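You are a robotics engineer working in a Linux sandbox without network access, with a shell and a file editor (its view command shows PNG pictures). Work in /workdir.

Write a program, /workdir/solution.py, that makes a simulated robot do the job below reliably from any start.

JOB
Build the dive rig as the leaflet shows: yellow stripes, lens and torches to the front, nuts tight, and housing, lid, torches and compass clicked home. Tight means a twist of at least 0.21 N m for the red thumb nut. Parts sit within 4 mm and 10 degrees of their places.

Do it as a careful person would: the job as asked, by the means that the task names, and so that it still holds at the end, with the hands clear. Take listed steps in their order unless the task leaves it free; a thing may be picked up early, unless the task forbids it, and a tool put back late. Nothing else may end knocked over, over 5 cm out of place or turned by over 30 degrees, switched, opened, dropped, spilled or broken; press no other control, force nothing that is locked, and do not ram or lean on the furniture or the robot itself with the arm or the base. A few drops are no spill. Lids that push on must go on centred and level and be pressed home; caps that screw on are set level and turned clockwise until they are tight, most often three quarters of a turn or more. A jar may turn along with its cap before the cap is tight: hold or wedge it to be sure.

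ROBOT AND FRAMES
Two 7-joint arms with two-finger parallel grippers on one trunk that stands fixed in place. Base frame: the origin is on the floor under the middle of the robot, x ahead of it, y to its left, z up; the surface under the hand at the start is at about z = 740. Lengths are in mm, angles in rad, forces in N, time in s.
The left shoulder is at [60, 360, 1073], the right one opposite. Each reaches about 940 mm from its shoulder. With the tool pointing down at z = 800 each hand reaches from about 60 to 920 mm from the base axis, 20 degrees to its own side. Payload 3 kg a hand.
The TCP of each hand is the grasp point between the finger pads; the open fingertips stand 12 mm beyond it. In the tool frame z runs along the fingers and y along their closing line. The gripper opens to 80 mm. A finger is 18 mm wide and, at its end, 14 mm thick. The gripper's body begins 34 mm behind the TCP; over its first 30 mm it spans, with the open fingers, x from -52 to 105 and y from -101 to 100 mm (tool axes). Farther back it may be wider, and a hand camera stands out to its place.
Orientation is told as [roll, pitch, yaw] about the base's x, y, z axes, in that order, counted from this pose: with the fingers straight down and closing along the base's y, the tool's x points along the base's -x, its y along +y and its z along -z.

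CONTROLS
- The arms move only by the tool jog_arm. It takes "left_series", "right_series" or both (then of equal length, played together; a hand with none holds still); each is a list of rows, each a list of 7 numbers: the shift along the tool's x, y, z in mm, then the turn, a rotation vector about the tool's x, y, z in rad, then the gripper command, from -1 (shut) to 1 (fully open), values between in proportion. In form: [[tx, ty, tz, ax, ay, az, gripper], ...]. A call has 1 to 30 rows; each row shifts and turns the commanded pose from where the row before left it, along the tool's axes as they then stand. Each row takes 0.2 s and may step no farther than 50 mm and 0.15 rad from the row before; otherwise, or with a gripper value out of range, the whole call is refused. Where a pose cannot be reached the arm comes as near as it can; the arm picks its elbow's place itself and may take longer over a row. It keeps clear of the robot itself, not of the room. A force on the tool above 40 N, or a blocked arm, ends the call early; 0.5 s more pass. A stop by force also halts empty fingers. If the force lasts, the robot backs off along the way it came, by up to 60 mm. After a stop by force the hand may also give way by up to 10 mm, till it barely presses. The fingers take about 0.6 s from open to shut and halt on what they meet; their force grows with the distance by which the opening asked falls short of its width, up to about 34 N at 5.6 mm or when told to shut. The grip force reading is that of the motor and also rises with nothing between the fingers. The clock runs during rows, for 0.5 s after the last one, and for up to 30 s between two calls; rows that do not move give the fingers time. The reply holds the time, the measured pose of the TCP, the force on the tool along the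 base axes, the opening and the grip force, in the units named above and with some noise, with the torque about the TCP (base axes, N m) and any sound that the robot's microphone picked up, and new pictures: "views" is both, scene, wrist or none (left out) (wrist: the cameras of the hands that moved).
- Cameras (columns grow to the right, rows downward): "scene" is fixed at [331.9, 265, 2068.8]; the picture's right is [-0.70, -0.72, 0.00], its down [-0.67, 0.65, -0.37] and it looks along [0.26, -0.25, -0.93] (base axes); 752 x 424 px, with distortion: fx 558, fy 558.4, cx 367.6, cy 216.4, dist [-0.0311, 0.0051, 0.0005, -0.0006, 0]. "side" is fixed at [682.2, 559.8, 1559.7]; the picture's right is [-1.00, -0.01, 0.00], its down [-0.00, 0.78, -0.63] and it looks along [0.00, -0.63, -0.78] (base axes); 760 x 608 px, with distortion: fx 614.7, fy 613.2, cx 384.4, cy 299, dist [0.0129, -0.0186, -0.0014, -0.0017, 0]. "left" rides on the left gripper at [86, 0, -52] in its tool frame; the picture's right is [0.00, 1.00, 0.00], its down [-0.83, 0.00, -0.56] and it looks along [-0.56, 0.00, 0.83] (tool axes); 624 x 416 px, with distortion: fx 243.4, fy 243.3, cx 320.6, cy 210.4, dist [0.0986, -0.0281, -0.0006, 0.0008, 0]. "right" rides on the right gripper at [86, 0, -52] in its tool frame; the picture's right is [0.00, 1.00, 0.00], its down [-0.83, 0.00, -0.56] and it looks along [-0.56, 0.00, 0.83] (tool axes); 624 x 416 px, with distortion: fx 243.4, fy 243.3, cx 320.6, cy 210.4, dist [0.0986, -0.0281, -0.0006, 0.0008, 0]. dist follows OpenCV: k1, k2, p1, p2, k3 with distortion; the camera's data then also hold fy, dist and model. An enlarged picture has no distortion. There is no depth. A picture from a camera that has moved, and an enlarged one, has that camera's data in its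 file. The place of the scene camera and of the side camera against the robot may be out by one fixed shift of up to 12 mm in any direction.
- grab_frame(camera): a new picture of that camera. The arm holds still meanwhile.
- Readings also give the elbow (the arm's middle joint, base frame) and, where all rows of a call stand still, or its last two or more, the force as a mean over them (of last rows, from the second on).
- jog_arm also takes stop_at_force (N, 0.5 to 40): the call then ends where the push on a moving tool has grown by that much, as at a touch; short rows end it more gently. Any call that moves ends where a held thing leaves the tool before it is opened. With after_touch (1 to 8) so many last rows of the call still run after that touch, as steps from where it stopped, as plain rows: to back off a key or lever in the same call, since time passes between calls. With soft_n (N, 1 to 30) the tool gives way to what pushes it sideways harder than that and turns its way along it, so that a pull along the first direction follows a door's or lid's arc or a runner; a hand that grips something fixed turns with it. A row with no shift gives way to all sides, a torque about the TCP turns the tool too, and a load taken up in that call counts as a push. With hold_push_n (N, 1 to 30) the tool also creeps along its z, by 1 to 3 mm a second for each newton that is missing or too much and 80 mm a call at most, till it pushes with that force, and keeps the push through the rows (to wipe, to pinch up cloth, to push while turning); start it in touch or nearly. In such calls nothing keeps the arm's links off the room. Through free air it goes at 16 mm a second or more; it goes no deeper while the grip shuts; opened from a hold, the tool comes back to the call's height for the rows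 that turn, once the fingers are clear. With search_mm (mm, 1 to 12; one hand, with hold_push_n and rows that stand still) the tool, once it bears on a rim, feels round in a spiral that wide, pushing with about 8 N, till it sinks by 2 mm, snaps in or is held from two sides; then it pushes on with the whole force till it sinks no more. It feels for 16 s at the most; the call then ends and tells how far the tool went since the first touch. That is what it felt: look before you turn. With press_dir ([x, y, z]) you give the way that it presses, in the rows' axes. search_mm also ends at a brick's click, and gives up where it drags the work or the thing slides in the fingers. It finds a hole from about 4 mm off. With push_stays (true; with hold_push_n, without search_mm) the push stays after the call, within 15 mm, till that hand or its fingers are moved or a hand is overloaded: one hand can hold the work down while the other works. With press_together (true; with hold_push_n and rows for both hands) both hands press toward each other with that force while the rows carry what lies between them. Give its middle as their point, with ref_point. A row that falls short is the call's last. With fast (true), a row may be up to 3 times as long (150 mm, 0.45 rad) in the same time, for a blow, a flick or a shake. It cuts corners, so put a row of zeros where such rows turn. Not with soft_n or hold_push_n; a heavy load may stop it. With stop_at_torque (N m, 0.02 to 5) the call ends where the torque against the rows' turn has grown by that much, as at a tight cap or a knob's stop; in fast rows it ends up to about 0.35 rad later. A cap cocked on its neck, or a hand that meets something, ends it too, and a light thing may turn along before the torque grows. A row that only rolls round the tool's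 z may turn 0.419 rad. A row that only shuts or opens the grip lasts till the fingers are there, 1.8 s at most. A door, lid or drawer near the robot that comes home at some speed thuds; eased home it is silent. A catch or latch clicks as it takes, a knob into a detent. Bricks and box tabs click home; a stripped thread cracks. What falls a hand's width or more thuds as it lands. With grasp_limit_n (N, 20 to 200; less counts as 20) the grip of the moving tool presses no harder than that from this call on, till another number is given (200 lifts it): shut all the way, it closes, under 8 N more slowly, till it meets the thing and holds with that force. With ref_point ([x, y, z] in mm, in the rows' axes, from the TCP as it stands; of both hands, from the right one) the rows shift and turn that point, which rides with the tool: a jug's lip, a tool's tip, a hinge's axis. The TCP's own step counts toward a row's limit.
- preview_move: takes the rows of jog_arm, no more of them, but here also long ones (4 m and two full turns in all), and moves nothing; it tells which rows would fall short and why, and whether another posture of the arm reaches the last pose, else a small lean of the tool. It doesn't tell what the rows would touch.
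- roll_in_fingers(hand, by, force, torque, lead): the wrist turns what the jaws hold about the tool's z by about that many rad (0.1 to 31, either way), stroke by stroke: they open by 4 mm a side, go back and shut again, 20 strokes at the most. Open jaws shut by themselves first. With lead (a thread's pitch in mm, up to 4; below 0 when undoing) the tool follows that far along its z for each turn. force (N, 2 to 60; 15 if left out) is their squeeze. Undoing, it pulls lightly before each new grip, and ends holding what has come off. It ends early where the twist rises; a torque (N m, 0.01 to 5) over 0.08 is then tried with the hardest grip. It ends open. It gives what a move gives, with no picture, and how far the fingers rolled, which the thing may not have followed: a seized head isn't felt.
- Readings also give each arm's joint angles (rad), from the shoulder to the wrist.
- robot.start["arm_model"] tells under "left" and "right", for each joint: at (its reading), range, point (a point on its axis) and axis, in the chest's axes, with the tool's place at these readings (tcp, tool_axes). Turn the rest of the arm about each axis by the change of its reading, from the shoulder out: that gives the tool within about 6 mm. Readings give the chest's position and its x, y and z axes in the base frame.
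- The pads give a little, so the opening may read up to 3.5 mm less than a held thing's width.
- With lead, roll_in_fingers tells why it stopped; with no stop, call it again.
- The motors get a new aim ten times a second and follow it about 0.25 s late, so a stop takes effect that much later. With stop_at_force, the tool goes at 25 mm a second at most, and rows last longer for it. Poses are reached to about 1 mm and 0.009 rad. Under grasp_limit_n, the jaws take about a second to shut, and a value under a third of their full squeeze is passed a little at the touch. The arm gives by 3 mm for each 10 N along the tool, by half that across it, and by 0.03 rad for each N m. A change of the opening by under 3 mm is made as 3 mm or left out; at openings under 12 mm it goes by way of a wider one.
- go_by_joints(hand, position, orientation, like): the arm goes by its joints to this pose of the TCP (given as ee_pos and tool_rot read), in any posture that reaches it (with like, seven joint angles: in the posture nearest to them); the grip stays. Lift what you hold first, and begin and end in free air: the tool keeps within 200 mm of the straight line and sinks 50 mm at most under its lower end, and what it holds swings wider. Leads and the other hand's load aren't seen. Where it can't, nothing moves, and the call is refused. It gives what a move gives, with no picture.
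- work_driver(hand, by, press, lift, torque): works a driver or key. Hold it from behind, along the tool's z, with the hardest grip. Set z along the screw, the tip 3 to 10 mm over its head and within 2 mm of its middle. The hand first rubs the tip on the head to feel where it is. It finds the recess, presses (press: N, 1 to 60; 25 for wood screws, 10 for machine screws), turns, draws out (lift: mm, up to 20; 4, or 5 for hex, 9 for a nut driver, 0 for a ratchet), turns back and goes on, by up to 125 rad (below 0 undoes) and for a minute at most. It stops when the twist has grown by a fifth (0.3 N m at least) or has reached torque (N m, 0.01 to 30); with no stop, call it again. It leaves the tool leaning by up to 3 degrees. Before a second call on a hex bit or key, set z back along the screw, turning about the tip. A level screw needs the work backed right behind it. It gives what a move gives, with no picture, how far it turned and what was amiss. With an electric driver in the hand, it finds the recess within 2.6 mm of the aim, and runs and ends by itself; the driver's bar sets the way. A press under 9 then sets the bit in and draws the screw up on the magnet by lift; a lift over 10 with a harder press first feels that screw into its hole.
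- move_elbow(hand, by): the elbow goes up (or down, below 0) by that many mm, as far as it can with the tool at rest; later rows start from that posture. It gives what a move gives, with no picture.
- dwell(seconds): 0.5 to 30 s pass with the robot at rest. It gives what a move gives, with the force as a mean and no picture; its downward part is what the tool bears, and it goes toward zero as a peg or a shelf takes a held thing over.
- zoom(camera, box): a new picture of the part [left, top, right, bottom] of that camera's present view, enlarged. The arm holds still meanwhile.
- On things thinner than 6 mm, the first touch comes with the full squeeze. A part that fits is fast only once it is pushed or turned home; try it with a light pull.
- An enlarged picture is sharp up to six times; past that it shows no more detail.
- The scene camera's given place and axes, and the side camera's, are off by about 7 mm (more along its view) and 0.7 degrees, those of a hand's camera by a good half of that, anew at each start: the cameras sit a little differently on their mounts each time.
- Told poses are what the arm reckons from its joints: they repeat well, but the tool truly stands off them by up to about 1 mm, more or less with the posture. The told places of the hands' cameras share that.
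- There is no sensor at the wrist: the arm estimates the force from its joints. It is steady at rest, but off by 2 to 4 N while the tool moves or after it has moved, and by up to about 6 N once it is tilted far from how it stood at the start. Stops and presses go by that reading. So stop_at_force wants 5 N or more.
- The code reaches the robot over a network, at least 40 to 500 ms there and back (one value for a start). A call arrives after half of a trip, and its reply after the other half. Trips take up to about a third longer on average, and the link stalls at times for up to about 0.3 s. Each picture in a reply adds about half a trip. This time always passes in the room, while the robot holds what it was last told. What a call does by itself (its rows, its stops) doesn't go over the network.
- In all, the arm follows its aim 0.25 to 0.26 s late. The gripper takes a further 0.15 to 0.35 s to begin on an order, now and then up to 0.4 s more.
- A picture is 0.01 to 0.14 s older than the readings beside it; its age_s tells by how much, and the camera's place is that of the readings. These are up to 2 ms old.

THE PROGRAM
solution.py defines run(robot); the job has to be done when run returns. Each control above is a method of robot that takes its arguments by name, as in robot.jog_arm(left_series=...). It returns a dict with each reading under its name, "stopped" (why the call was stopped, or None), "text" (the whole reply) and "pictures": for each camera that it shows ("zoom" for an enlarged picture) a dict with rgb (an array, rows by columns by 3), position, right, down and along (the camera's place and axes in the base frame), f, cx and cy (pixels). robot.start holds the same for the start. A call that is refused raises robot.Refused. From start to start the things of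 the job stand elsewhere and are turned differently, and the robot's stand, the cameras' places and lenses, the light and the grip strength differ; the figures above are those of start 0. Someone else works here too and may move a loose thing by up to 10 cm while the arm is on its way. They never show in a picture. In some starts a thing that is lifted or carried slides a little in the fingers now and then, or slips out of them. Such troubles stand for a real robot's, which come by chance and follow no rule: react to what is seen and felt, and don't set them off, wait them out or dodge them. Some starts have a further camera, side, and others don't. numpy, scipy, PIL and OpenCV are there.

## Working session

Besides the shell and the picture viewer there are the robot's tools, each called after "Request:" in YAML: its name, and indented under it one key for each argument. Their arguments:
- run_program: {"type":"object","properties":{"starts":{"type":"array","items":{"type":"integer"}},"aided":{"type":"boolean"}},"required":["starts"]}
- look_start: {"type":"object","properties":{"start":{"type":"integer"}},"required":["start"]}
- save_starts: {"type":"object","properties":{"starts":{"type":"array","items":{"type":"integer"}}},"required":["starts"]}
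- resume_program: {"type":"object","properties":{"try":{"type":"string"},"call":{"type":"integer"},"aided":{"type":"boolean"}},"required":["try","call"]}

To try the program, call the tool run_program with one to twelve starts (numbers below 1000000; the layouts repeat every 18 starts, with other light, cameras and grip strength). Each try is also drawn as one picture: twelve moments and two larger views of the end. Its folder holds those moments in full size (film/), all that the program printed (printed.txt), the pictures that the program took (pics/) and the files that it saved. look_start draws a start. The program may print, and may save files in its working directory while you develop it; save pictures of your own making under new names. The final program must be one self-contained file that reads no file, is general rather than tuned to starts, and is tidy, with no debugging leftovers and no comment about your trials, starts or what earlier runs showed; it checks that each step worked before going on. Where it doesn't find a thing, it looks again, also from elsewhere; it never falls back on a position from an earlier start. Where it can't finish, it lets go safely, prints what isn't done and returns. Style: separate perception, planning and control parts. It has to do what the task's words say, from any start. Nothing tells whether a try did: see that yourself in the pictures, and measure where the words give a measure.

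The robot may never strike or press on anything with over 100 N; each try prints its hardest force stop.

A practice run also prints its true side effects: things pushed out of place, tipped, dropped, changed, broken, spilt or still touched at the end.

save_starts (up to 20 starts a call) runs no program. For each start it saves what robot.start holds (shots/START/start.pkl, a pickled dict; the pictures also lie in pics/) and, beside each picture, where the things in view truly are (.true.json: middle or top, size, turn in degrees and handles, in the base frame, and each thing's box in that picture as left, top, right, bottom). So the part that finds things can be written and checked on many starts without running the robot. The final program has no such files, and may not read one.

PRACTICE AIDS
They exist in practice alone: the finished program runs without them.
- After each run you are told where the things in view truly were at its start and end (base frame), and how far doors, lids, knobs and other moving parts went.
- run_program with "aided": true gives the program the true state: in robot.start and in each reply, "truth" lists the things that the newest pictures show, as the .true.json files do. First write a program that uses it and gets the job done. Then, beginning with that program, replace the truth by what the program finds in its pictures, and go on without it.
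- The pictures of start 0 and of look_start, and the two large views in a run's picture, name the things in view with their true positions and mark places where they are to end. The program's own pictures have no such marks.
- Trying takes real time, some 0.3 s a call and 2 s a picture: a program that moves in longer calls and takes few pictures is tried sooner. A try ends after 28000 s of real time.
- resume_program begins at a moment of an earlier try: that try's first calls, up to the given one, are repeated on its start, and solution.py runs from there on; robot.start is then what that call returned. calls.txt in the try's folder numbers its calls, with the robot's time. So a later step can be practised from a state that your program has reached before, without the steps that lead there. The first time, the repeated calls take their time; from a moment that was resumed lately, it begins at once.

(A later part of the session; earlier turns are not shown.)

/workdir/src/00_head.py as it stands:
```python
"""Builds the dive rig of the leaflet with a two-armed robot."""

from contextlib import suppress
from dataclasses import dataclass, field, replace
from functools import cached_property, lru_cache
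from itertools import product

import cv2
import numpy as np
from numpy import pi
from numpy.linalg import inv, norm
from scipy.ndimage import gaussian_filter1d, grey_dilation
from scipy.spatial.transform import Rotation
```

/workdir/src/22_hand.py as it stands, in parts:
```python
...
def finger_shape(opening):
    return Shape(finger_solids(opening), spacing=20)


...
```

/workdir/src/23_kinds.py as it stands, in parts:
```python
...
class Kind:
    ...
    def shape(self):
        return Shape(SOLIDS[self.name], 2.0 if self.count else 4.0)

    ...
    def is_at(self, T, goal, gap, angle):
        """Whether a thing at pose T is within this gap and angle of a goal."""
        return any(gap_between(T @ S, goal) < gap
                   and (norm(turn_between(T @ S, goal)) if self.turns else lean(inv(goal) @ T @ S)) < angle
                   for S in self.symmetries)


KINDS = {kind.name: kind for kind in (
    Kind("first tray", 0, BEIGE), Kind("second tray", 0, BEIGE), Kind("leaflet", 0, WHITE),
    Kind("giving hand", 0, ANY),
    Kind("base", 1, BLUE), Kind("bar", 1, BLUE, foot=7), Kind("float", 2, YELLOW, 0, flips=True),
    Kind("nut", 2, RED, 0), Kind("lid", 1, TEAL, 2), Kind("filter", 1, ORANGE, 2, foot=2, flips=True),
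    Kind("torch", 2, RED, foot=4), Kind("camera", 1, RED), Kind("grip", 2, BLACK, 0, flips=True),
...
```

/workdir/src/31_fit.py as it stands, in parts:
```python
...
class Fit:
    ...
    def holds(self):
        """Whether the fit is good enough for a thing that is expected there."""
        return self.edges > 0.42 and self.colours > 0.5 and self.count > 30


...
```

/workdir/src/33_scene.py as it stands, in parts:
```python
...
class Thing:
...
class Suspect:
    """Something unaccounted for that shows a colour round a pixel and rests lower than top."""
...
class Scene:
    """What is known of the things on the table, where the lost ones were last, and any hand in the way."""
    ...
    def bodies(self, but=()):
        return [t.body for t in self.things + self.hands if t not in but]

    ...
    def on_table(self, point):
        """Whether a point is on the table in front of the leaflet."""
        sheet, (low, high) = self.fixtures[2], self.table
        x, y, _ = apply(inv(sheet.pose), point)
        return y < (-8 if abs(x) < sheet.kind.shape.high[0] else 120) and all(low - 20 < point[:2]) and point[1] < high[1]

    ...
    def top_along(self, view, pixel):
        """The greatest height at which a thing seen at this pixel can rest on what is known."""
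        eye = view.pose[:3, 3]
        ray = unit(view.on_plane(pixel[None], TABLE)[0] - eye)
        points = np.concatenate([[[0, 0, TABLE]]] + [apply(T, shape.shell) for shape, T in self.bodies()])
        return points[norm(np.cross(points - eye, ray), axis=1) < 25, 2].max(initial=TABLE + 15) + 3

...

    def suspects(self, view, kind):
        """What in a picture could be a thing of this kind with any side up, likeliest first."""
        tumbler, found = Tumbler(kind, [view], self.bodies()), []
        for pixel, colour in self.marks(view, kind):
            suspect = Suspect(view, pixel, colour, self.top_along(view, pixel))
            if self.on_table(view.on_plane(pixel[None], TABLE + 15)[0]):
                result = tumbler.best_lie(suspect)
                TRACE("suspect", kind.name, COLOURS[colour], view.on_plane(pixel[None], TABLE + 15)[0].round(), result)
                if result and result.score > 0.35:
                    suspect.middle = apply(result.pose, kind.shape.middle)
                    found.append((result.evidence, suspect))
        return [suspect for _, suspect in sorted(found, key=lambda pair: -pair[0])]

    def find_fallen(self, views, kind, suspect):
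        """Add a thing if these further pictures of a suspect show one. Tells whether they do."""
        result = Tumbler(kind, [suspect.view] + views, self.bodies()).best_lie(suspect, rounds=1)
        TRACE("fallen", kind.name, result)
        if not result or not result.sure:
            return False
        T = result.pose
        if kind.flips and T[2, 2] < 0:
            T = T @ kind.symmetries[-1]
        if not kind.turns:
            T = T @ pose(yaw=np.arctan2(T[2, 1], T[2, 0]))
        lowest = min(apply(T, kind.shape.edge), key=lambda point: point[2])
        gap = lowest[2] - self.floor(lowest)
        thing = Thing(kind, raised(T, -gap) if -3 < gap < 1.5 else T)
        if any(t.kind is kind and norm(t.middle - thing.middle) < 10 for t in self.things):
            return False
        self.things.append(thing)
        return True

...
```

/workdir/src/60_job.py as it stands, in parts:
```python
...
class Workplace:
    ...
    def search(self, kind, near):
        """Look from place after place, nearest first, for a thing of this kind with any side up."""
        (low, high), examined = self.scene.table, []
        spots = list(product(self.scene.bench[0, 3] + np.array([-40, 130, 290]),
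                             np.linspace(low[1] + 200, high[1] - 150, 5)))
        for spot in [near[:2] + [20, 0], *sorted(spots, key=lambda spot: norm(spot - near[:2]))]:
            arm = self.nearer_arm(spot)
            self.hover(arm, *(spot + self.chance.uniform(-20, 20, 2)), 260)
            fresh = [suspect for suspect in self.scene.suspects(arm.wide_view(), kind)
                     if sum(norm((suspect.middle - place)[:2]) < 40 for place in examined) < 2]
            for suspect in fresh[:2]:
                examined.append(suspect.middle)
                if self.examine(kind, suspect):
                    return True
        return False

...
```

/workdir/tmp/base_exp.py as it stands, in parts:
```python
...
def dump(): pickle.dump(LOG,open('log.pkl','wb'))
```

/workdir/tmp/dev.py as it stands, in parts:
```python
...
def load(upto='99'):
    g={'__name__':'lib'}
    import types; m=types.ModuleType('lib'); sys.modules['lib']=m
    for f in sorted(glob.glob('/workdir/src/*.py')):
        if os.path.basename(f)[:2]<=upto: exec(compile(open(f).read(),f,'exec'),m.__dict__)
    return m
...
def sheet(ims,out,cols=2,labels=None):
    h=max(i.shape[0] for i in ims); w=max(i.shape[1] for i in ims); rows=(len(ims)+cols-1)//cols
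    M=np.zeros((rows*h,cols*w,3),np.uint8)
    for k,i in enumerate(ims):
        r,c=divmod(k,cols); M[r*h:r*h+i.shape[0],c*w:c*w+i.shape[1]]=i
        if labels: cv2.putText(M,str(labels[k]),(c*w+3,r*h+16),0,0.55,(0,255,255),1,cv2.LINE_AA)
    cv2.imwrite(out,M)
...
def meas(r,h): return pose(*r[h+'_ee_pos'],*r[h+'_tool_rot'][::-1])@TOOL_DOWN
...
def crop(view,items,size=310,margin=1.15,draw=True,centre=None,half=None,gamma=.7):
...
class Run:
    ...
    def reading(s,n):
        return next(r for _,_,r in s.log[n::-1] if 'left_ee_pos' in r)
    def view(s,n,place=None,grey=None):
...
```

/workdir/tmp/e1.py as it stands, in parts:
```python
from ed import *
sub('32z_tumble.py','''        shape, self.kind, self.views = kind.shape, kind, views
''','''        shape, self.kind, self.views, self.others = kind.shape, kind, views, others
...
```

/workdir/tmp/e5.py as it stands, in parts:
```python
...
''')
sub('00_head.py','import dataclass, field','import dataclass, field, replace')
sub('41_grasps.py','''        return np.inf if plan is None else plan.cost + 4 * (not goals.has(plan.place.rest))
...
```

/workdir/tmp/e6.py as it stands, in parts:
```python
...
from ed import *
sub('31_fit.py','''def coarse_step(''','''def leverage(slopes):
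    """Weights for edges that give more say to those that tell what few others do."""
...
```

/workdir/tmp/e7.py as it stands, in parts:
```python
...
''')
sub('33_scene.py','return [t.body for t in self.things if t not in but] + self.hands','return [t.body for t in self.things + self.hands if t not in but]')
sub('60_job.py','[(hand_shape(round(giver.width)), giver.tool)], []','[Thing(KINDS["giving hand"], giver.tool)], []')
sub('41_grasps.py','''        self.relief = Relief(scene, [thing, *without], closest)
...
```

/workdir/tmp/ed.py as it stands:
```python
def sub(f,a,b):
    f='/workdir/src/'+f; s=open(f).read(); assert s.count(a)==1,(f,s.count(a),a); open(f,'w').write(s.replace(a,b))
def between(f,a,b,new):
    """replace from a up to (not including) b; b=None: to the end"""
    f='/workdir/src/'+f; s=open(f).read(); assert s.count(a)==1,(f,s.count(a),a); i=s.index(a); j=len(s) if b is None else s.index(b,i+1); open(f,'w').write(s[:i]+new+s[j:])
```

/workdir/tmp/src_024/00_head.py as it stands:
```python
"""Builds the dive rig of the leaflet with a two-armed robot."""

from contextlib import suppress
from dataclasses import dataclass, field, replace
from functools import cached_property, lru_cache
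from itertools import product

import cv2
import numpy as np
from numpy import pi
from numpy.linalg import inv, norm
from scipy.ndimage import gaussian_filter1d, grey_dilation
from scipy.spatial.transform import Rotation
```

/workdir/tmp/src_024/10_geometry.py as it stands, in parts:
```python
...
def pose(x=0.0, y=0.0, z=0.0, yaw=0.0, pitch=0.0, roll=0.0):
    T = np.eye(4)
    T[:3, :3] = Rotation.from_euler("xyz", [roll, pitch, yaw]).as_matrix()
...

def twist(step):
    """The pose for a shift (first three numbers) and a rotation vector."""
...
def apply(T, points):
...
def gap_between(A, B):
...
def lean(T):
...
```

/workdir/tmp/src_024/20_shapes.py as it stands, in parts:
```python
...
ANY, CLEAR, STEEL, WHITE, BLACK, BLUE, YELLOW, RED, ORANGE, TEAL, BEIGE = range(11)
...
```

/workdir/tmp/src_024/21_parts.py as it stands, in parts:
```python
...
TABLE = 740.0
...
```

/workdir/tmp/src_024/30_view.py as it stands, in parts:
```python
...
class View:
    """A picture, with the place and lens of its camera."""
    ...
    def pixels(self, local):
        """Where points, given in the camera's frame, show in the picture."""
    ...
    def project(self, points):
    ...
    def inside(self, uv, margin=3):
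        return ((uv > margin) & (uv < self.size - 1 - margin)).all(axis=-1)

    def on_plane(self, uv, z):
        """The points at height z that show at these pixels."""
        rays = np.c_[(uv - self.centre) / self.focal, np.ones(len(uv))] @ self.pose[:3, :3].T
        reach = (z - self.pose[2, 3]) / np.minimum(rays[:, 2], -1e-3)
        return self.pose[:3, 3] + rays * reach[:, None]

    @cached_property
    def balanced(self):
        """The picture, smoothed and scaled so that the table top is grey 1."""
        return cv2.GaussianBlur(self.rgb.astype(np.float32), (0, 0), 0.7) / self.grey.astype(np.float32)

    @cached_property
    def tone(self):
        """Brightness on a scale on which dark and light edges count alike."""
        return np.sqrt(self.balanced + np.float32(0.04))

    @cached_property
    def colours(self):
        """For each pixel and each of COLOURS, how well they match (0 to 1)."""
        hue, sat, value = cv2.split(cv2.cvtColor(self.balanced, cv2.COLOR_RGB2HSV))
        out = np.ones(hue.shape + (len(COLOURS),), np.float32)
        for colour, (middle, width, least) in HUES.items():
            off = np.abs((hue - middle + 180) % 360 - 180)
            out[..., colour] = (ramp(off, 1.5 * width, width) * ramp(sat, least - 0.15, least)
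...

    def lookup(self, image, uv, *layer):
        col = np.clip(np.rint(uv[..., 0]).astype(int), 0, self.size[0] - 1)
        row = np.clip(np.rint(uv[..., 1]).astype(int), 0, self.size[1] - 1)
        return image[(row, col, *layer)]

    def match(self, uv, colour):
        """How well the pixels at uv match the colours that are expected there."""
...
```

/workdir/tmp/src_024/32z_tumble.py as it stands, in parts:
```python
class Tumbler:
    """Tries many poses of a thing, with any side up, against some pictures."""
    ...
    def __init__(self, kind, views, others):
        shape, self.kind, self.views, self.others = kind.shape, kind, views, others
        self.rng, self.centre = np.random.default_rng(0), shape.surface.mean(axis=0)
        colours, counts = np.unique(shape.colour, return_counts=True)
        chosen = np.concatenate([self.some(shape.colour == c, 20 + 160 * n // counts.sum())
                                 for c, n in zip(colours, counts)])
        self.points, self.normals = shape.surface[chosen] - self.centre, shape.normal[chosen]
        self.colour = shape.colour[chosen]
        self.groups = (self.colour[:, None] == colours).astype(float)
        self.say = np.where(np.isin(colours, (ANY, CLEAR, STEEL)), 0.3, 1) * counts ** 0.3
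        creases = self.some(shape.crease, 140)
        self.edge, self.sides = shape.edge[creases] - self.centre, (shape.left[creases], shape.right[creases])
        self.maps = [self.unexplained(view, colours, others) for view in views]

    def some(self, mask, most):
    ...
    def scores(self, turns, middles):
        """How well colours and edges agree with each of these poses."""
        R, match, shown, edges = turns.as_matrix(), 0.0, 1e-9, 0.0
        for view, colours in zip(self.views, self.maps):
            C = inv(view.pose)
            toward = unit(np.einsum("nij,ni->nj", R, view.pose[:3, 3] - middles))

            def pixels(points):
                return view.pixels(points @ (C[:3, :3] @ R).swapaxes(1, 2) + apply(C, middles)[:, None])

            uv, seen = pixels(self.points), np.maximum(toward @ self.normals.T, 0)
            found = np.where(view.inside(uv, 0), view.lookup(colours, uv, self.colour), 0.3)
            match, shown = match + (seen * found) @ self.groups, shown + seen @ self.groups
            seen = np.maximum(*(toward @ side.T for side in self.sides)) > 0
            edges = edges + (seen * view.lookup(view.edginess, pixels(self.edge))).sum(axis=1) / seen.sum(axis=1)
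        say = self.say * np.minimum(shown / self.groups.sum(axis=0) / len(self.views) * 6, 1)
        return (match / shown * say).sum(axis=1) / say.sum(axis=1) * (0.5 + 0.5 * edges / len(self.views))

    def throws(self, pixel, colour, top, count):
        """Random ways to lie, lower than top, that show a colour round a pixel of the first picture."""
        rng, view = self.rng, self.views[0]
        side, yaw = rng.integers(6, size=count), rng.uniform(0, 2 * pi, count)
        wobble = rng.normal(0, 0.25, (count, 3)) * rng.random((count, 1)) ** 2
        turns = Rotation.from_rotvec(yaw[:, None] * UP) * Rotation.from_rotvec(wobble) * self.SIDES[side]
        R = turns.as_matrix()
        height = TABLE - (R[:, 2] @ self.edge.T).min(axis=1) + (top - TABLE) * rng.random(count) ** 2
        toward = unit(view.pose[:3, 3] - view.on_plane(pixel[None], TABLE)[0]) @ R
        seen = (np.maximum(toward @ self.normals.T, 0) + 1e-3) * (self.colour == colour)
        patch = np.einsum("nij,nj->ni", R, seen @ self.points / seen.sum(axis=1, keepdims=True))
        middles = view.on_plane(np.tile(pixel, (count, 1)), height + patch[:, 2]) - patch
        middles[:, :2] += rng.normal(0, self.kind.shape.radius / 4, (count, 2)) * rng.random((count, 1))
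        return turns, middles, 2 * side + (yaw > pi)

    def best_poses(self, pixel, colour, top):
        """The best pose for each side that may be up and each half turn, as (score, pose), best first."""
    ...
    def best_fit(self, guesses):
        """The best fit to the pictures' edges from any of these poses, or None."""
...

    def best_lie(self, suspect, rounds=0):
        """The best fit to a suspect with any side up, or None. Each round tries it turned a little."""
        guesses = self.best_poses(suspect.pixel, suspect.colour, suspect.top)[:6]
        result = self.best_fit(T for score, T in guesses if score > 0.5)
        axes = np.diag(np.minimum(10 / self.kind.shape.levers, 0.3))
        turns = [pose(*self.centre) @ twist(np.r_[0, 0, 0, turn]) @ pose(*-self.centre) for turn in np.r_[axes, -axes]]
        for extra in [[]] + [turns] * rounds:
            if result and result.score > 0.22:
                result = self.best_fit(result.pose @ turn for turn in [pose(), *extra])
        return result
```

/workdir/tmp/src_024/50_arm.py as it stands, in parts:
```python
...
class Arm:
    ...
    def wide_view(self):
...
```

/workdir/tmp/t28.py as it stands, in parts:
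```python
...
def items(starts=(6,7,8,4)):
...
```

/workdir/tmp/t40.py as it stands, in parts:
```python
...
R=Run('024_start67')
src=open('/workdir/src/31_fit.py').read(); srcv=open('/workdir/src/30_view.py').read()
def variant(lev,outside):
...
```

View /workdir/tmp/m1.png

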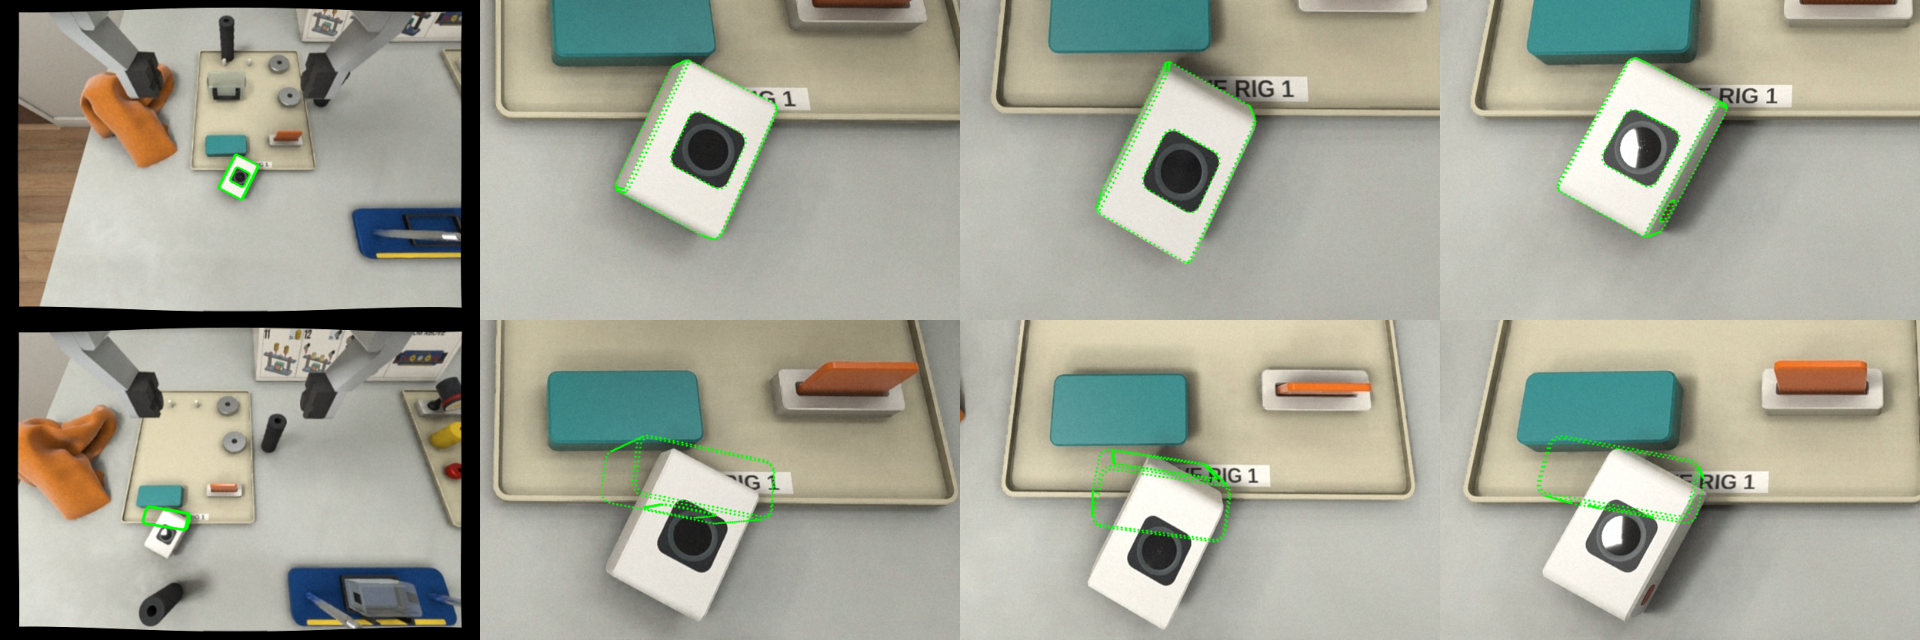

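```bash
cd /workdir/tmp; cat > t46.py <<'E'
"""collect Tumbler cases"""
from dev import *
import re
cases=[]
for d in sorted(glob.glob('/workdir/runs/02[0-6]_*')):
    if not os.path.exists(d+'/trace.txt'): continue
    L=[l for l in open(d+'/trace.txt') if ' fallen ' in l and '#' in l]
    if not L: continue
    try: R=Run(os.path.basename(d)+'/..'*0); 
    except Exception as e: print(d,e); continue
    R.dir=d; R.start,R.log,R.fits=pickle.load(open(d+'/log.pkl','rb'))
    S=pickle.load(open(d+'/states.pkl','rb'))
    if not S: continue
    fix=list(S.values())[-1]['fix']; seen=[]
    for l in L:
        m=re.match(r'\[(\d+)\] fallen (\w+) #(\d+) e([\d.]+) c([\d.]+)',l); call,name,k,e,c=int(m[1]),m[2],int(m[3]),float(m[4]),float(m[5]); f=R.fits[k]
        if len(f['views'])!=4: continue
        T=f['pose']
        if d.endswith('026_start38') and name=='camera':
            if call<=1581: T=R.fits[254]['pose']
            elif call in (1641,1668): pass
            else: T=None
            v=R.view(*f['views'][2]); mid=apply(T,KINDS[name].shape.middle) if T is not None else np.array([462,350,772.])
            if not v.inside(v.project(mid),80): continue
            if T is None: T=mid
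        elif e*c<.5: continue
        else:
            if sum(n==name and gap_between(T,U)<45 for n,U in seen)>=1: continue
            seen.append((name,T))
        views=[]
        for n,place,grey in f['views']:
            nm,kk,r=R.log[n]; rd=R.reading(n); h=kk['camera']
            views.append((next(iter(r['pictures'].values())),place,grey,meas(rd,h),round(rd[h+'_width'])))
        cases.append(dict(run=os.path.basename(d),call=call,name=name,T=T,views=views,others=[(n,U) for n,U in f['others'] if n],fix=fix))
pickle.dump(cases,open('tumble.pkl','wb'))
import collections; print(collections.Counter((c['name'],c['T'].shape) for c in cases))
E
python t46.py; ls -la tumble.pkl; sed -n 1,153p ../src/20_shapes.py | grep -n "self\.[a-z_]* *[,=]" | head -30
```

```text
Counter({('camera', (4, 4)): 40, ('filter', (4, 4)): 10, ('compass', (4, 4)): 8, ('torch', (4, 4)): 7, ('nut', (4, 4)): 7, ('bar', (4, 4)): 5, ('grip', (4, 4)): 5, ('float', (4, 4)): 4, ('camera', (3,)): 4, ('housing', (4, 4)): 3, ('lid', (4, 4)): 2, ('base', (4, 4)): 2, ('weight', (4, 4)): 2})
-rw-r--r-- 1 agent agent 30722549 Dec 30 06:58 tumble.pkl
61:        self.solids = solids
65:        (self.edge, self.tangent, self.left, self.right, self.edge_colours,
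66:         self.crease, self.tag) = (np.concatenate(c) for c in zip(*edges))
67:        self.surface, self.normal, self.colour = (np.concatenate(c) for c in zip(*surface))
68:        self.triangles, self.facing, self.paint = (np.concatenate(c) for c in zip(*triangles))
69:        self.low, self.high = self.edge.min(axis=0), self.edge.max(axis=0)
70:        self.middle = (self.low + self.high) / 2
71:        self.radius = float(norm(self.edge - self.middle, axis=1).max())
72:        self.levers = np.array([norm(np.delete(self.edge - self.middle, k, 1), axis=1).max() for k in range(3)])
73:        self.skin = np.concatenate([self.edge, self.surface])
74:        self.shell = np.concatenate([self.edge[self.crease], self.surface])
138:        self.surface, self.normal, self.colour = self.surface[keep], self.normal[keep], self.colour[keep]
146:        self.edge = np.concatenate([np.linspace(a, b, n) for (a, b, _), n in zip(lines, counts)])
147:        self.tangent = np.repeat([unit(b - a) for a, b, _ in lines], counts, axis=0)
148:        self.edge_colours = np.repeat([(ANY, colour) for _, _, colour in lines], counts, axis=0)
149:        self.left = self.right = np.tile(facing, (len(self.edge), 1))
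150:        self.crease = np.ones(len(self.edge), bool)
151:        self.surface = self.normal = self.facing = np.zeros((0, 3))
152:        self.triangles, self.paint = np.zeros((0, 3, 3)), np.zeros(0, int)
153:        self.colour, self.middle, self.radius = np.zeros(0, int), np.zeros(3), 0.0
```

```bash
cd /workdir/tmp; cat > t47.py <<'E'
"""t47.py part/of [kinds]: evaluate the Tumbler"""
from dev import *
import time,collections
cases=pickle.load(open('tumble.pkl','rb'))
def setup(c):
    views=[]
    for p,place,grey,tool,w in c['views']:
        p=dict(p); p['rgb']=cv2.imdecode(p['rgb'],1); v=View(p,place,grey); v.blockers=[(finger_shape(w),tool)]; views.append(v)
    sc=Scene(); sc.fixtures=[Thing(KINDS[n],T) for n,T in c['fix']]; sc.things=[Thing(KINDS[n],T) for n,T in c['others']]
    return sc,views,KINDS[c['name']]
def right(kind,P,T,gap=5):
    if T.shape==(3,): return norm(apply(P,kind.shape.middle)-T)<gap+2
    if norm(apply(P,kind.shape.middle)-apply(T,kind.shape.middle))>gap: return False
    if kind.name=='compass': return P[:3,2]@T[:3,2]>.95
    return kind.is_at(P,T,1e3,.3)
if __name__=='__main__':
  a,b=map(int,sys.argv[1].split('/')); tally=collections.defaultdict(lambda:np.zeros(4)); t0=time.time(); cams=0
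  for i,c in enumerate(cases):
    if sys.argv[2:] and c['name'] not in sys.argv[2:]: continue
    if c['name']=='camera' and c['T'].shape==(4,4):
        cams+=1
        if cams%3 and c['run']=='026_start38': continue
    if i%b!=a: continue
    sc,views,kind=setup(c); T=c['T']; mid=T if T.shape==(3,) else apply(T,kind.shape.middle); v=views[0]; uv=v.project(mid)
    r=kind.shape.radius*v.focal[0]/norm(mid-v.pose[:3,3])
    marks=sorted(((norm(p-uv),p,col) for p,col in sc.marks(v,kind) if norm(p-uv)<r),key=lambda m:m[0])[:2]
    one=two=0; best=None
    for _,p,col in marks:
        s=Suspect(v,p,col,sc.top_along(v,p)); res=Tumbler(kind,[v],sc.bodies()).best_lie(s)
        if res and (best is None or res.evidence>best[0].evidence): best=(res,s)
    if best:
        res,s=best; one=right(kind,res.pose,T,9) and res.score>.35; s.guesses=[res.pose]
        r2=Tumbler(kind,views,sc.bodies()).best_lie(s,rounds=1); two=bool(r2 and r2.sure and right(kind,r2.pose,T))
        if not two: print('  miss',i,c['run'],c['call'],c['name'],len(marks),one,r2 and round(r2.score,2))
    tally[c['name']]+=[1,bool(marks),one,two]
  print({k:v.astype(int).tolist() for k,v in tally.items()},'%.0fs'%(time.time()-t0))
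E
(python t47.py 0/2 > a.txt 2>&1 &) ; python t47.py 1/2 > b.txt 2>&1; sleep 20; cat a.txt b.txt
```

```text
  miss 18 026_start18 95 camera 2 False 0.65
  miss 24 026_start19 132 camera 1 False 0.4
  miss 48 026_start38 175 camera 2 False 0.15
  miss 60 026_start38 849 camera 2 False 0.21
  miss 66 026_start38 1141 camera 1 False 0.19
  miss 72 026_start38 1378 camera 1 True 0.1
  miss 78 026_start38 1668 camera 1 True 0.73
  miss 80 026_start38 1739 camera 1 False 0.09
{'torch': [4, 4, 3, 4], 'housing': [1, 1, 0, 1], 'compass': [5, 5, 3, 5], 'nut': [2, 2, 2, 2], 'lid': [2, 2, 2, 2], 'grip': [3, 3, 3, 3], 'filter': [4, 4, 3, 4], 'camera': [12, 11, 2, 3], 'weight': [2, 2, 2, 2], 'bar': [1, 1, 0, 1], 'float': [3, 3, 3, 3]} 280s
  miss 51 026_start38 361 camera 1 False 0.13
  miss 57 026_start38 661 camera 2 False 0.11
  miss 63 026_start38 919 camera 1 False 0.12
  miss 69 026_start38 1242 camera 1 False 0.13
  miss 75 026_start38 1484 camera 2 False 0.15
  miss 79 026_start38 1709 camera 1 False 0.04
  miss 81 026_start38 2035 camera 1 False 0.1
{'torch': [3, 3, 3, 3], 'nut': [5, 5, 5, 5], 'camera': [10, 10, 1, 3], 'bar': [4, 4, 2, 4], 'filter': [6, 6, 5, 6], 'housing': [2, 2, 2, 2], 'base': [2, 2, 2, 2], 'grip': [2, 2, 2, 2], 'compass': [3, 3, 3, 3], 'float': [1, 1, 1, 1]} 285s
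```

```bash
cd /workdir; cp -r src tmp/src_026; cd tmp; python - <<'E'
from ed import *
between('30_view.py','    @cached_property\n    def edginess','    def lookup','''    @cached_property
    def edginess(self):
        """For each pixel, how near it is to an edge (0 to 1), turned by twice the angle at which that runs."""
        down, right = np.gradient(self.tone, axis=(0, 1))
        runs = ((down - 1j * right) ** 2).sum(axis=-1)
        slope = np.sqrt((down ** 2 + right ** 2).sum(axis=-1))
        far, nearest = distance_transform_edt(slope - cv2.GaussianBlur(slope, (0, 0), 2.5) < 0.004, return_indices=True)
        return np.exp(1j * np.angle(runs))[tuple(nearest)] / (1 + (far / (self.focal[0] / 200)) ** 2)

''')
sub('00_head.py','import gaussian_filter1d,','import distance_transform_edt, gaussian_filter1d,')
sub('32z_tumble.py','''        self.maps = [''','''        self.tangent = shape.tangent[creases]
        self.maps = [''')
sub('32z_tumble.py','''            edges = edges + (seen * view.lookup(view.edginess, pixels(self.edge))).sum(axis=1) / seen.sum(axis=1)
''','''            uv = pixels(self.edge)
            run = (pixels(self.edge + self.tangent) - uv) @ [1, -1j]
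            found = np.maximum((view.lookup(view.edginess, uv) * run ** 2).real, 0)
            edges = edges + (seen * found / (np.abs(run) + 1e-9)).sum(axis=1) / (seen * np.abs(run)).sum(axis=1)
''')
sub('32z_tumble.py','(0.5 + 0.5 * edges / len(self.views))','(0.3 + 0.7 * edges / len(self.views))')
sub('32z_tumble.py','for score, T in guesses if score > 0.5)','for score, T in guesses if score > 0.3)')
E
cat > t48.py <<'E'
"""scores of the true pose against the found ones"""
from t47 import *
for i in map(int,sys.argv[1:]):
    c=cases[i]; sc,views,kind=setup(c); T=c['T']; mid=apply(T,kind.shape.middle); v=views[0]; uv=v.project(mid)
    _,p,col=min(((norm(p-uv),p,col) for p,col in sc.marks(v,kind)),key=lambda m:m[0])
    for V in ([v],views):
        t0=time.time(); tb=Tumbler(kind,V,sc.bodies()); g=tb.best_poses(p,col,sc.top_along(v,p))[:6]
        print(i,c['name'],len(V),'true %.2f'%tb.scores(Rotation.from_matrix(T[None,:3,:3]),apply(T,tb.centre)[None])[0],' '.join('%.2f%s'%(s,'*' if right(kind,P,T,9) else '') for s,P in g),'%.1fs'%(time.time()-t0))
E
python t48.py 18 24 48 51 57 60 63 66 69 72 75 78
```

```text
18 camera 1 true 0.61 0.96 0.92* 0.87 0.78 0.76 0.65 0.4s
18 camera 4 true 0.64 0.78 0.75* 0.70 0.61 0.59 0.55 1.8s
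24 camera 1 true 0.66 0.75 0.71 0.71* 0.69 0.67 0.67 0.4s
24 camera 4 true 0.68 0.68* 0.68 0.68 0.66 0.62 0.62 1.7s
48 camera 1 true 0.48 0.69 0.68 0.66 0.59 0.58 0.55* 0.4s
48 camera 4 true 0.56 0.53 0.50* 0.49 0.48 0.46 0.46 1.7s
51 camera 1 true 0.49 0.61 0.58 0.54 0.50 0.50 0.48 0.4s
51 camera 4 true 0.58 0.57* 0.47 0.44 0.44 0.43 0.42 1.8s
57 camera 1 true 0.50 0.71 0.65 0.63 0.61 0.60 0.60 0.4s
57 camera 4 true 0.57 0.58* 0.52 0.50 0.48 0.48 0.48 1.7s
60 camera 1 true 0.48 0.66 0.63 0.61 0.58 0.57 0.56 0.4s
60 camera 4 true 0.56 0.56* 0.52 0.48 0.47 0.46 0.43 1.7s
63 camera 1 true 0.55 0.65 0.63 0.63 0.62 0.61 0.60 0.4s
63 camera 4 true 0.59 0.58* 0.53 0.52 0.52* 0.51* 0.51 1.7s
66 camera 1 true 0.54 0.62 0.61 0.61* 0.57 0.56 0.55 0.4s
66 camera 4 true 0.56 0.56* 0.47 0.47 0.43 0.41 0.40 1.7s
69 camera 1 true 0.45 0.60 0.59 0.57 0.56 0.55 0.55 0.4s
69 camera 4 true 0.58 0.57* 0.49 0.46 0.43 0.41 0.39 1.7s
72 camera 1 true 0.55 0.67 0.66 0.65 0.61 0.61 0.61 0.4s
72 camera 4 true 0.58 0.54* 0.51 0.50 0.50 0.49 0.47 1.8s
75 camera 1 true 0.51 0.67 0.65 0.64 0.62 0.60 0.59 0.4s
75 camera 4 true 0.55 0.55* 0.48 0.47 0.46 0.44 0.44 1.7s
78 camera 1 true 0.66 0.84* 0.84* 0.82 0.69 0.61 0.59 0.4s
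78 camera 4 true 0.56 0.58* 0.56 0.56* 0.54 0.53 0.45 1.7s
```

```bash
cd /workdir/tmp; python - <<'E'
from ed import *
sub('32z_tumble.py','''        self.say = np.where(np.isin(colours, (ANY, CLEAR, STEEL)), 0.3, 1) * counts ** 0.3
''','''        self.say = np.where(np.isin(colours, (ANY, CLEAR, STEEL)), 0.3, 1) * counts ** 0.3
        self.telling = np.where(colours == WHITE, 0.25, 1)
''')
sub('32z_tumble.py','''        return (match / shown * say).sum(axis=1) / say.sum(axis=1) * (0.3''','''        pro, contra = (say * match / shown) @ self.telling, (say * (1 - match / shown)).sum(axis=1)
        return pro / (pro + contra + 0.07 * self.say.sum()) * (0.3''')
E
python t48.py 18 24 48 51 57 60 63 66 69 72 75 78; cat > t49.py <<'E'
from t47 import *
ims=[]
for i in map(int,sys.argv[1:]):
    c=cases[i]; sc,views,kind=setup(c); T=c['T']; mid=apply(T,kind.shape.middle); v=views[0]; uv=v.project(mid)
    _,p,col=min(((norm(p-uv),p,col) for p,col in sc.marks(v,kind)),key=lambda m:m[0])
    tb=Tumbler(kind,[v],sc.bodies()); g=tb.best_poses(p,col,sc.top_along(v,p))[:3]
    ims+=[crop(v,[(kind.shape,P)],240,1.5) for P in [T]+[P for s,P in g]]
sheet(ims,'m1.png',8)
E
python t49.py 18 24 48 57 69 78
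```

```text
18 camera 1 true 0.31 0.55 0.52 0.47 0.46 0.45 0.37 0.5s
18 camera 4 true 0.32 0.44* 0.37 0.33 0.30 0.28 0.28 1.9s
24 camera 1 true 0.49 0.62 0.61 0.59 0.59 0.58 0.58 0.4s
24 camera 4 true 0.53 0.57 0.54* 0.52 0.49 0.48 0.45 1.7s
48 camera 1 true 0.24 0.38 0.36 0.34 0.34 0.32 0.32 0.4s
48 camera 4 true 0.37 0.38* 0.35 0.32* 0.32 0.30 0.29 1.9s
51 camera 1 true 0.33 0.33 0.31 0.28 0.27 0.27 0.27 0.5s
51 camera 4 true 0.42 0.42* 0.34 0.30 0.27 0.27 0.26 1.9s
57 camera 1 true 0.29 0.45 0.43 0.42 0.39 0.39 0.36 0.5s
57 camera 4 true 0.39 0.41* 0.34 0.33 0.32 0.32 0.30 1.7s
60 camera 1 true 0.26 0.40 0.39 0.37 0.37 0.37 0.37 0.5s
60 camera 4 true 0.37 0.37* 0.34 0.31 0.31 0.30 0.29 1.8s
63 camera 1 true 0.37 0.50 0.48 0.46 0.44 0.44 0.43 0.5s
63 camera 4 true 0.41 0.40* 0.37 0.36 0.35 0.32 0.32 1.8s
66 camera 1 true 0.38 0.46 0.43* 0.43 0.41 0.41 0.40 0.4s
66 camera 4 true 0.41 0.41* 0.31 0.31 0.28 0.26 0.26 1.8s
69 camera 1 true 0.30 0.37 0.37 0.33 0.26 0.25 0.25 0.4s
69 camera 4 true 0.42 0.43* 0.32* 0.30 0.29 0.28 0.27 1.8s
72 camera 1 true 0.37 0.47 0.46 0.46 0.44 0.43 0.42 0.4s
72 camera 4 true 0.40 0.43* 0.37* 0.36 0.35 0.34 0.33 1.7s
75 camera 1 true 0.32 0.49 0.48 0.46 0.45 0.43 0.41 0.4s
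75 camera 4 true 0.37 0.35* 0.32 0.32 0.30 0.30 0.29 1.9s
78 camera 1 true 0.43 0.52 0.51* 0.45 0.39 0.37 0.30 0.5s
78 camera 4 true 0.34 0.39* 0.39* 0.35 0.33 0.32 0.27 1.9s
```

View /workdir/tmp/m1.png

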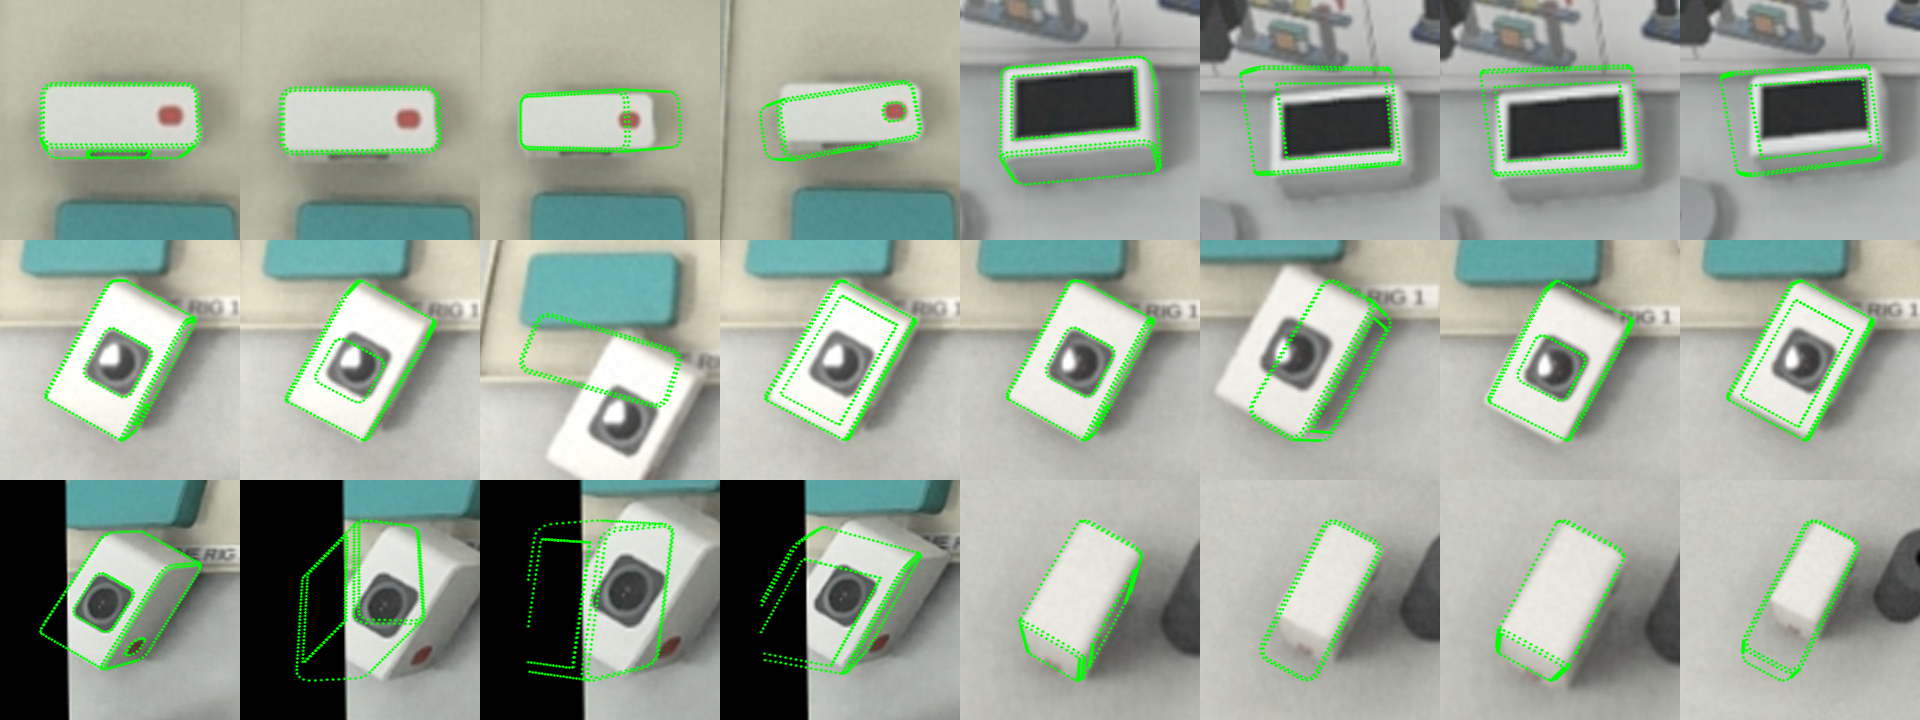

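```bash
cd /workdir/tmp; python - <<'E'
from ed import *
sub('32z_tumble.py','''        self.telling = np.where(colours == WHITE, 0.25, 1)
''','')
sub('32z_tumble.py','''        pro, contra = (say * match / shown) @ self.telling, (say * (1 - match / shown)).sum(axis=1)
        return pro / (pro + contra + 0.07 * self.say.sum()) * (0.3''','''        return (match / shown * say).sum(axis=1) / say.sum(axis=1) * (0.3''')
sub('32z_tumble.py','''        self.edge, self.sides = shape.edge[creases] - self.centre, (shape.left[creases], shape.right[creases])
        self.tangent = shape.tangent[creases]
''','''        self.edge, self.tangent = shape.edge[creases] - self.centre, shape.tangent[creases]
        self.sides = shape.left[creases], shape.right[creases]
''')
sub('32z_tumble.py','* (self.colour == colour)\n','* ((self.colour == colour) | (colour == ANY))\n')
between('32z_tumble.py','    def best_lie',None,'''    def best_turn(self, result, turns):
        """The best fit from a fitted pose, as it is or turned about its middle by one of these vectors."""
        if not result or result.score < 0.22:
            return result
        middle = pose(*self.kind.shape.middle)
        return self.best_fit(result.pose @ middle @ twist([0, 0, 0, *turn]) @ inv(middle) for turn in [[0, 0, 0], *turns])

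    def best_lie(self, suspect, thorough=False):
        """The best fit to a suspect with any side up, or None."""
        guesses = self.best_poses(suspect.pixel, suspect.colour, suspect.top)[:6]
        result = self.best_turn(self.best_fit(T for score, T in guesses if score > 0.35), [])
        if thorough:
            slight = np.diag(np.minimum(10 / self.kind.shape.levers, 0.3))
            for turns in (np.r_[slight, -slight], pi * np.eye(3)):
                result = self.best_turn(result, turns)
        return result
''')
sub('33_scene.py','best_lie(suspect, rounds=1)','best_lie(suspect, thorough=True)')
sub('33_scene.py','''    def suspects(self, view, kind):
        """What in a picture could be a thing of this kind with any side up, likeliest first."""
        tumbler, found = Tumbler(kind, [view], self.bodies()), []
        for pixel, colour in self.marks(view, kind):
            suspect = Suspect(view, pixel, colour, self.top_along(view, pixel))
            if self.on_table(view.on_plane(pixel[None], TABLE + 15)[0]):''','''    def suspects(self, view, kind, last):
        """What in a picture could be a thing of this kind, last seen at this point, likeliest first."""
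        tumbler, found = Tumbler(kind, [view], self.bodies()), []
        for pixel, colour in [*self.marks(view, kind), (view.project(last), ANY)]:
            suspect = Suspect(view, pixel, colour, self.top_along(view, pixel))
            if view.inside(pixel) and self.on_table(view.on_plane(pixel[None], TABLE + 15)[0]):''')
sub('60_job.py','self.scene.suspects(arm.wide_view(), kind)','self.scene.suspects(arm.wide_view(), kind, near)')
sub('31_fit.py','''        return self.edges > 0.42 and self.colours > 0.5 and self.count > 30''','''        return self.edges > 0.42 and (self.colours > 0.5 or self.score > 0.3) and self.count > 30''')
E
sed -i 's/best_lie(s,rounds=1)/best_lie(s,thorough=True)/' t47.py
(python t47.py 0/2 > a.txt 2>&1 &) ; python t47.py 1/2 > b.txt 2>&1; sleep 20; cat a.txt b.txt
```

```text
  miss 18 026_start18 95 camera 2 False 0.77
  miss 78 026_start38 1668 camera 1 True 0.73
{'torch': [4, 4, 4, 4], 'housing': [1, 1, 0, 1], 'compass': [5, 5, 3, 5], 'nut': [2, 2, 2, 2], 'lid': [2, 2, 2, 2], 'grip': [3, 3, 3, 3], 'filter': [4, 4, 3, 4], 'camera': [12, 11, 6, 9], 'weight': [2, 2, 2, 2], 'bar': [1, 1, 1, 1], 'float': [3, 3, 3, 3]} 365s
  miss 79 026_start38 1709 camera 1 False 0.26
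{'torch': [3, 3, 2, 3], 'nut': [5, 5, 5, 5], 'camera': [10, 10, 4, 9], 'bar': [4, 4, 3, 4], 'filter': [6, 6, 4, 6], 'housing': [2, 2, 2, 2], 'base': [2, 2, 2, 2], 'grip': [2, 2, 2, 2], 'compass': [3, 3, 3, 3], 'float': [1, 1, 1, 1]} 362s
```

```bash
cd /workdir/tmp; cat > t49.py <<'E'
from t47 import *
ims=[]
for i in map(int,sys.argv[1:]):
    c=cases[i]; sc,views,kind=setup(c); T=c['T']; mid=T if T.shape==(3,) else apply(T,kind.shape.middle); v=views[0]; uv=v.project(mid)
    s=Suspect(v,uv,ANY,sc.top_along(v,uv)); r=Tumbler(kind,views,sc.bodies()).best_lie(s,thorough=True); print(i,r.edges,r.colours,r.count,lean(r.pose))
    ims+=[crop(w,[(kind.shape,r.pose)],240,1.4) for w in views]
sheet(ims,'m1.png',8)
E
python t49.py 18 78 79 80 81 82
```

```text
18 0.7737704503301898 0.9972803469585336 1382 0.0064622226472778104
78 0.7660671224045069 0.9545037388801575 1217 1.5730152146419978
79 0.7621649312399412 0.853275723603307 1208 1.5705333216404604
80 0.7744550970025293 0.9143649418670011 1322 1.5728589338288625
81 0.8144537027831141 0.8948655396091695 1196 1.5731100418843376
82 0.7564541780826036 0.7981531623300615 1326 1.5727752128808872
```

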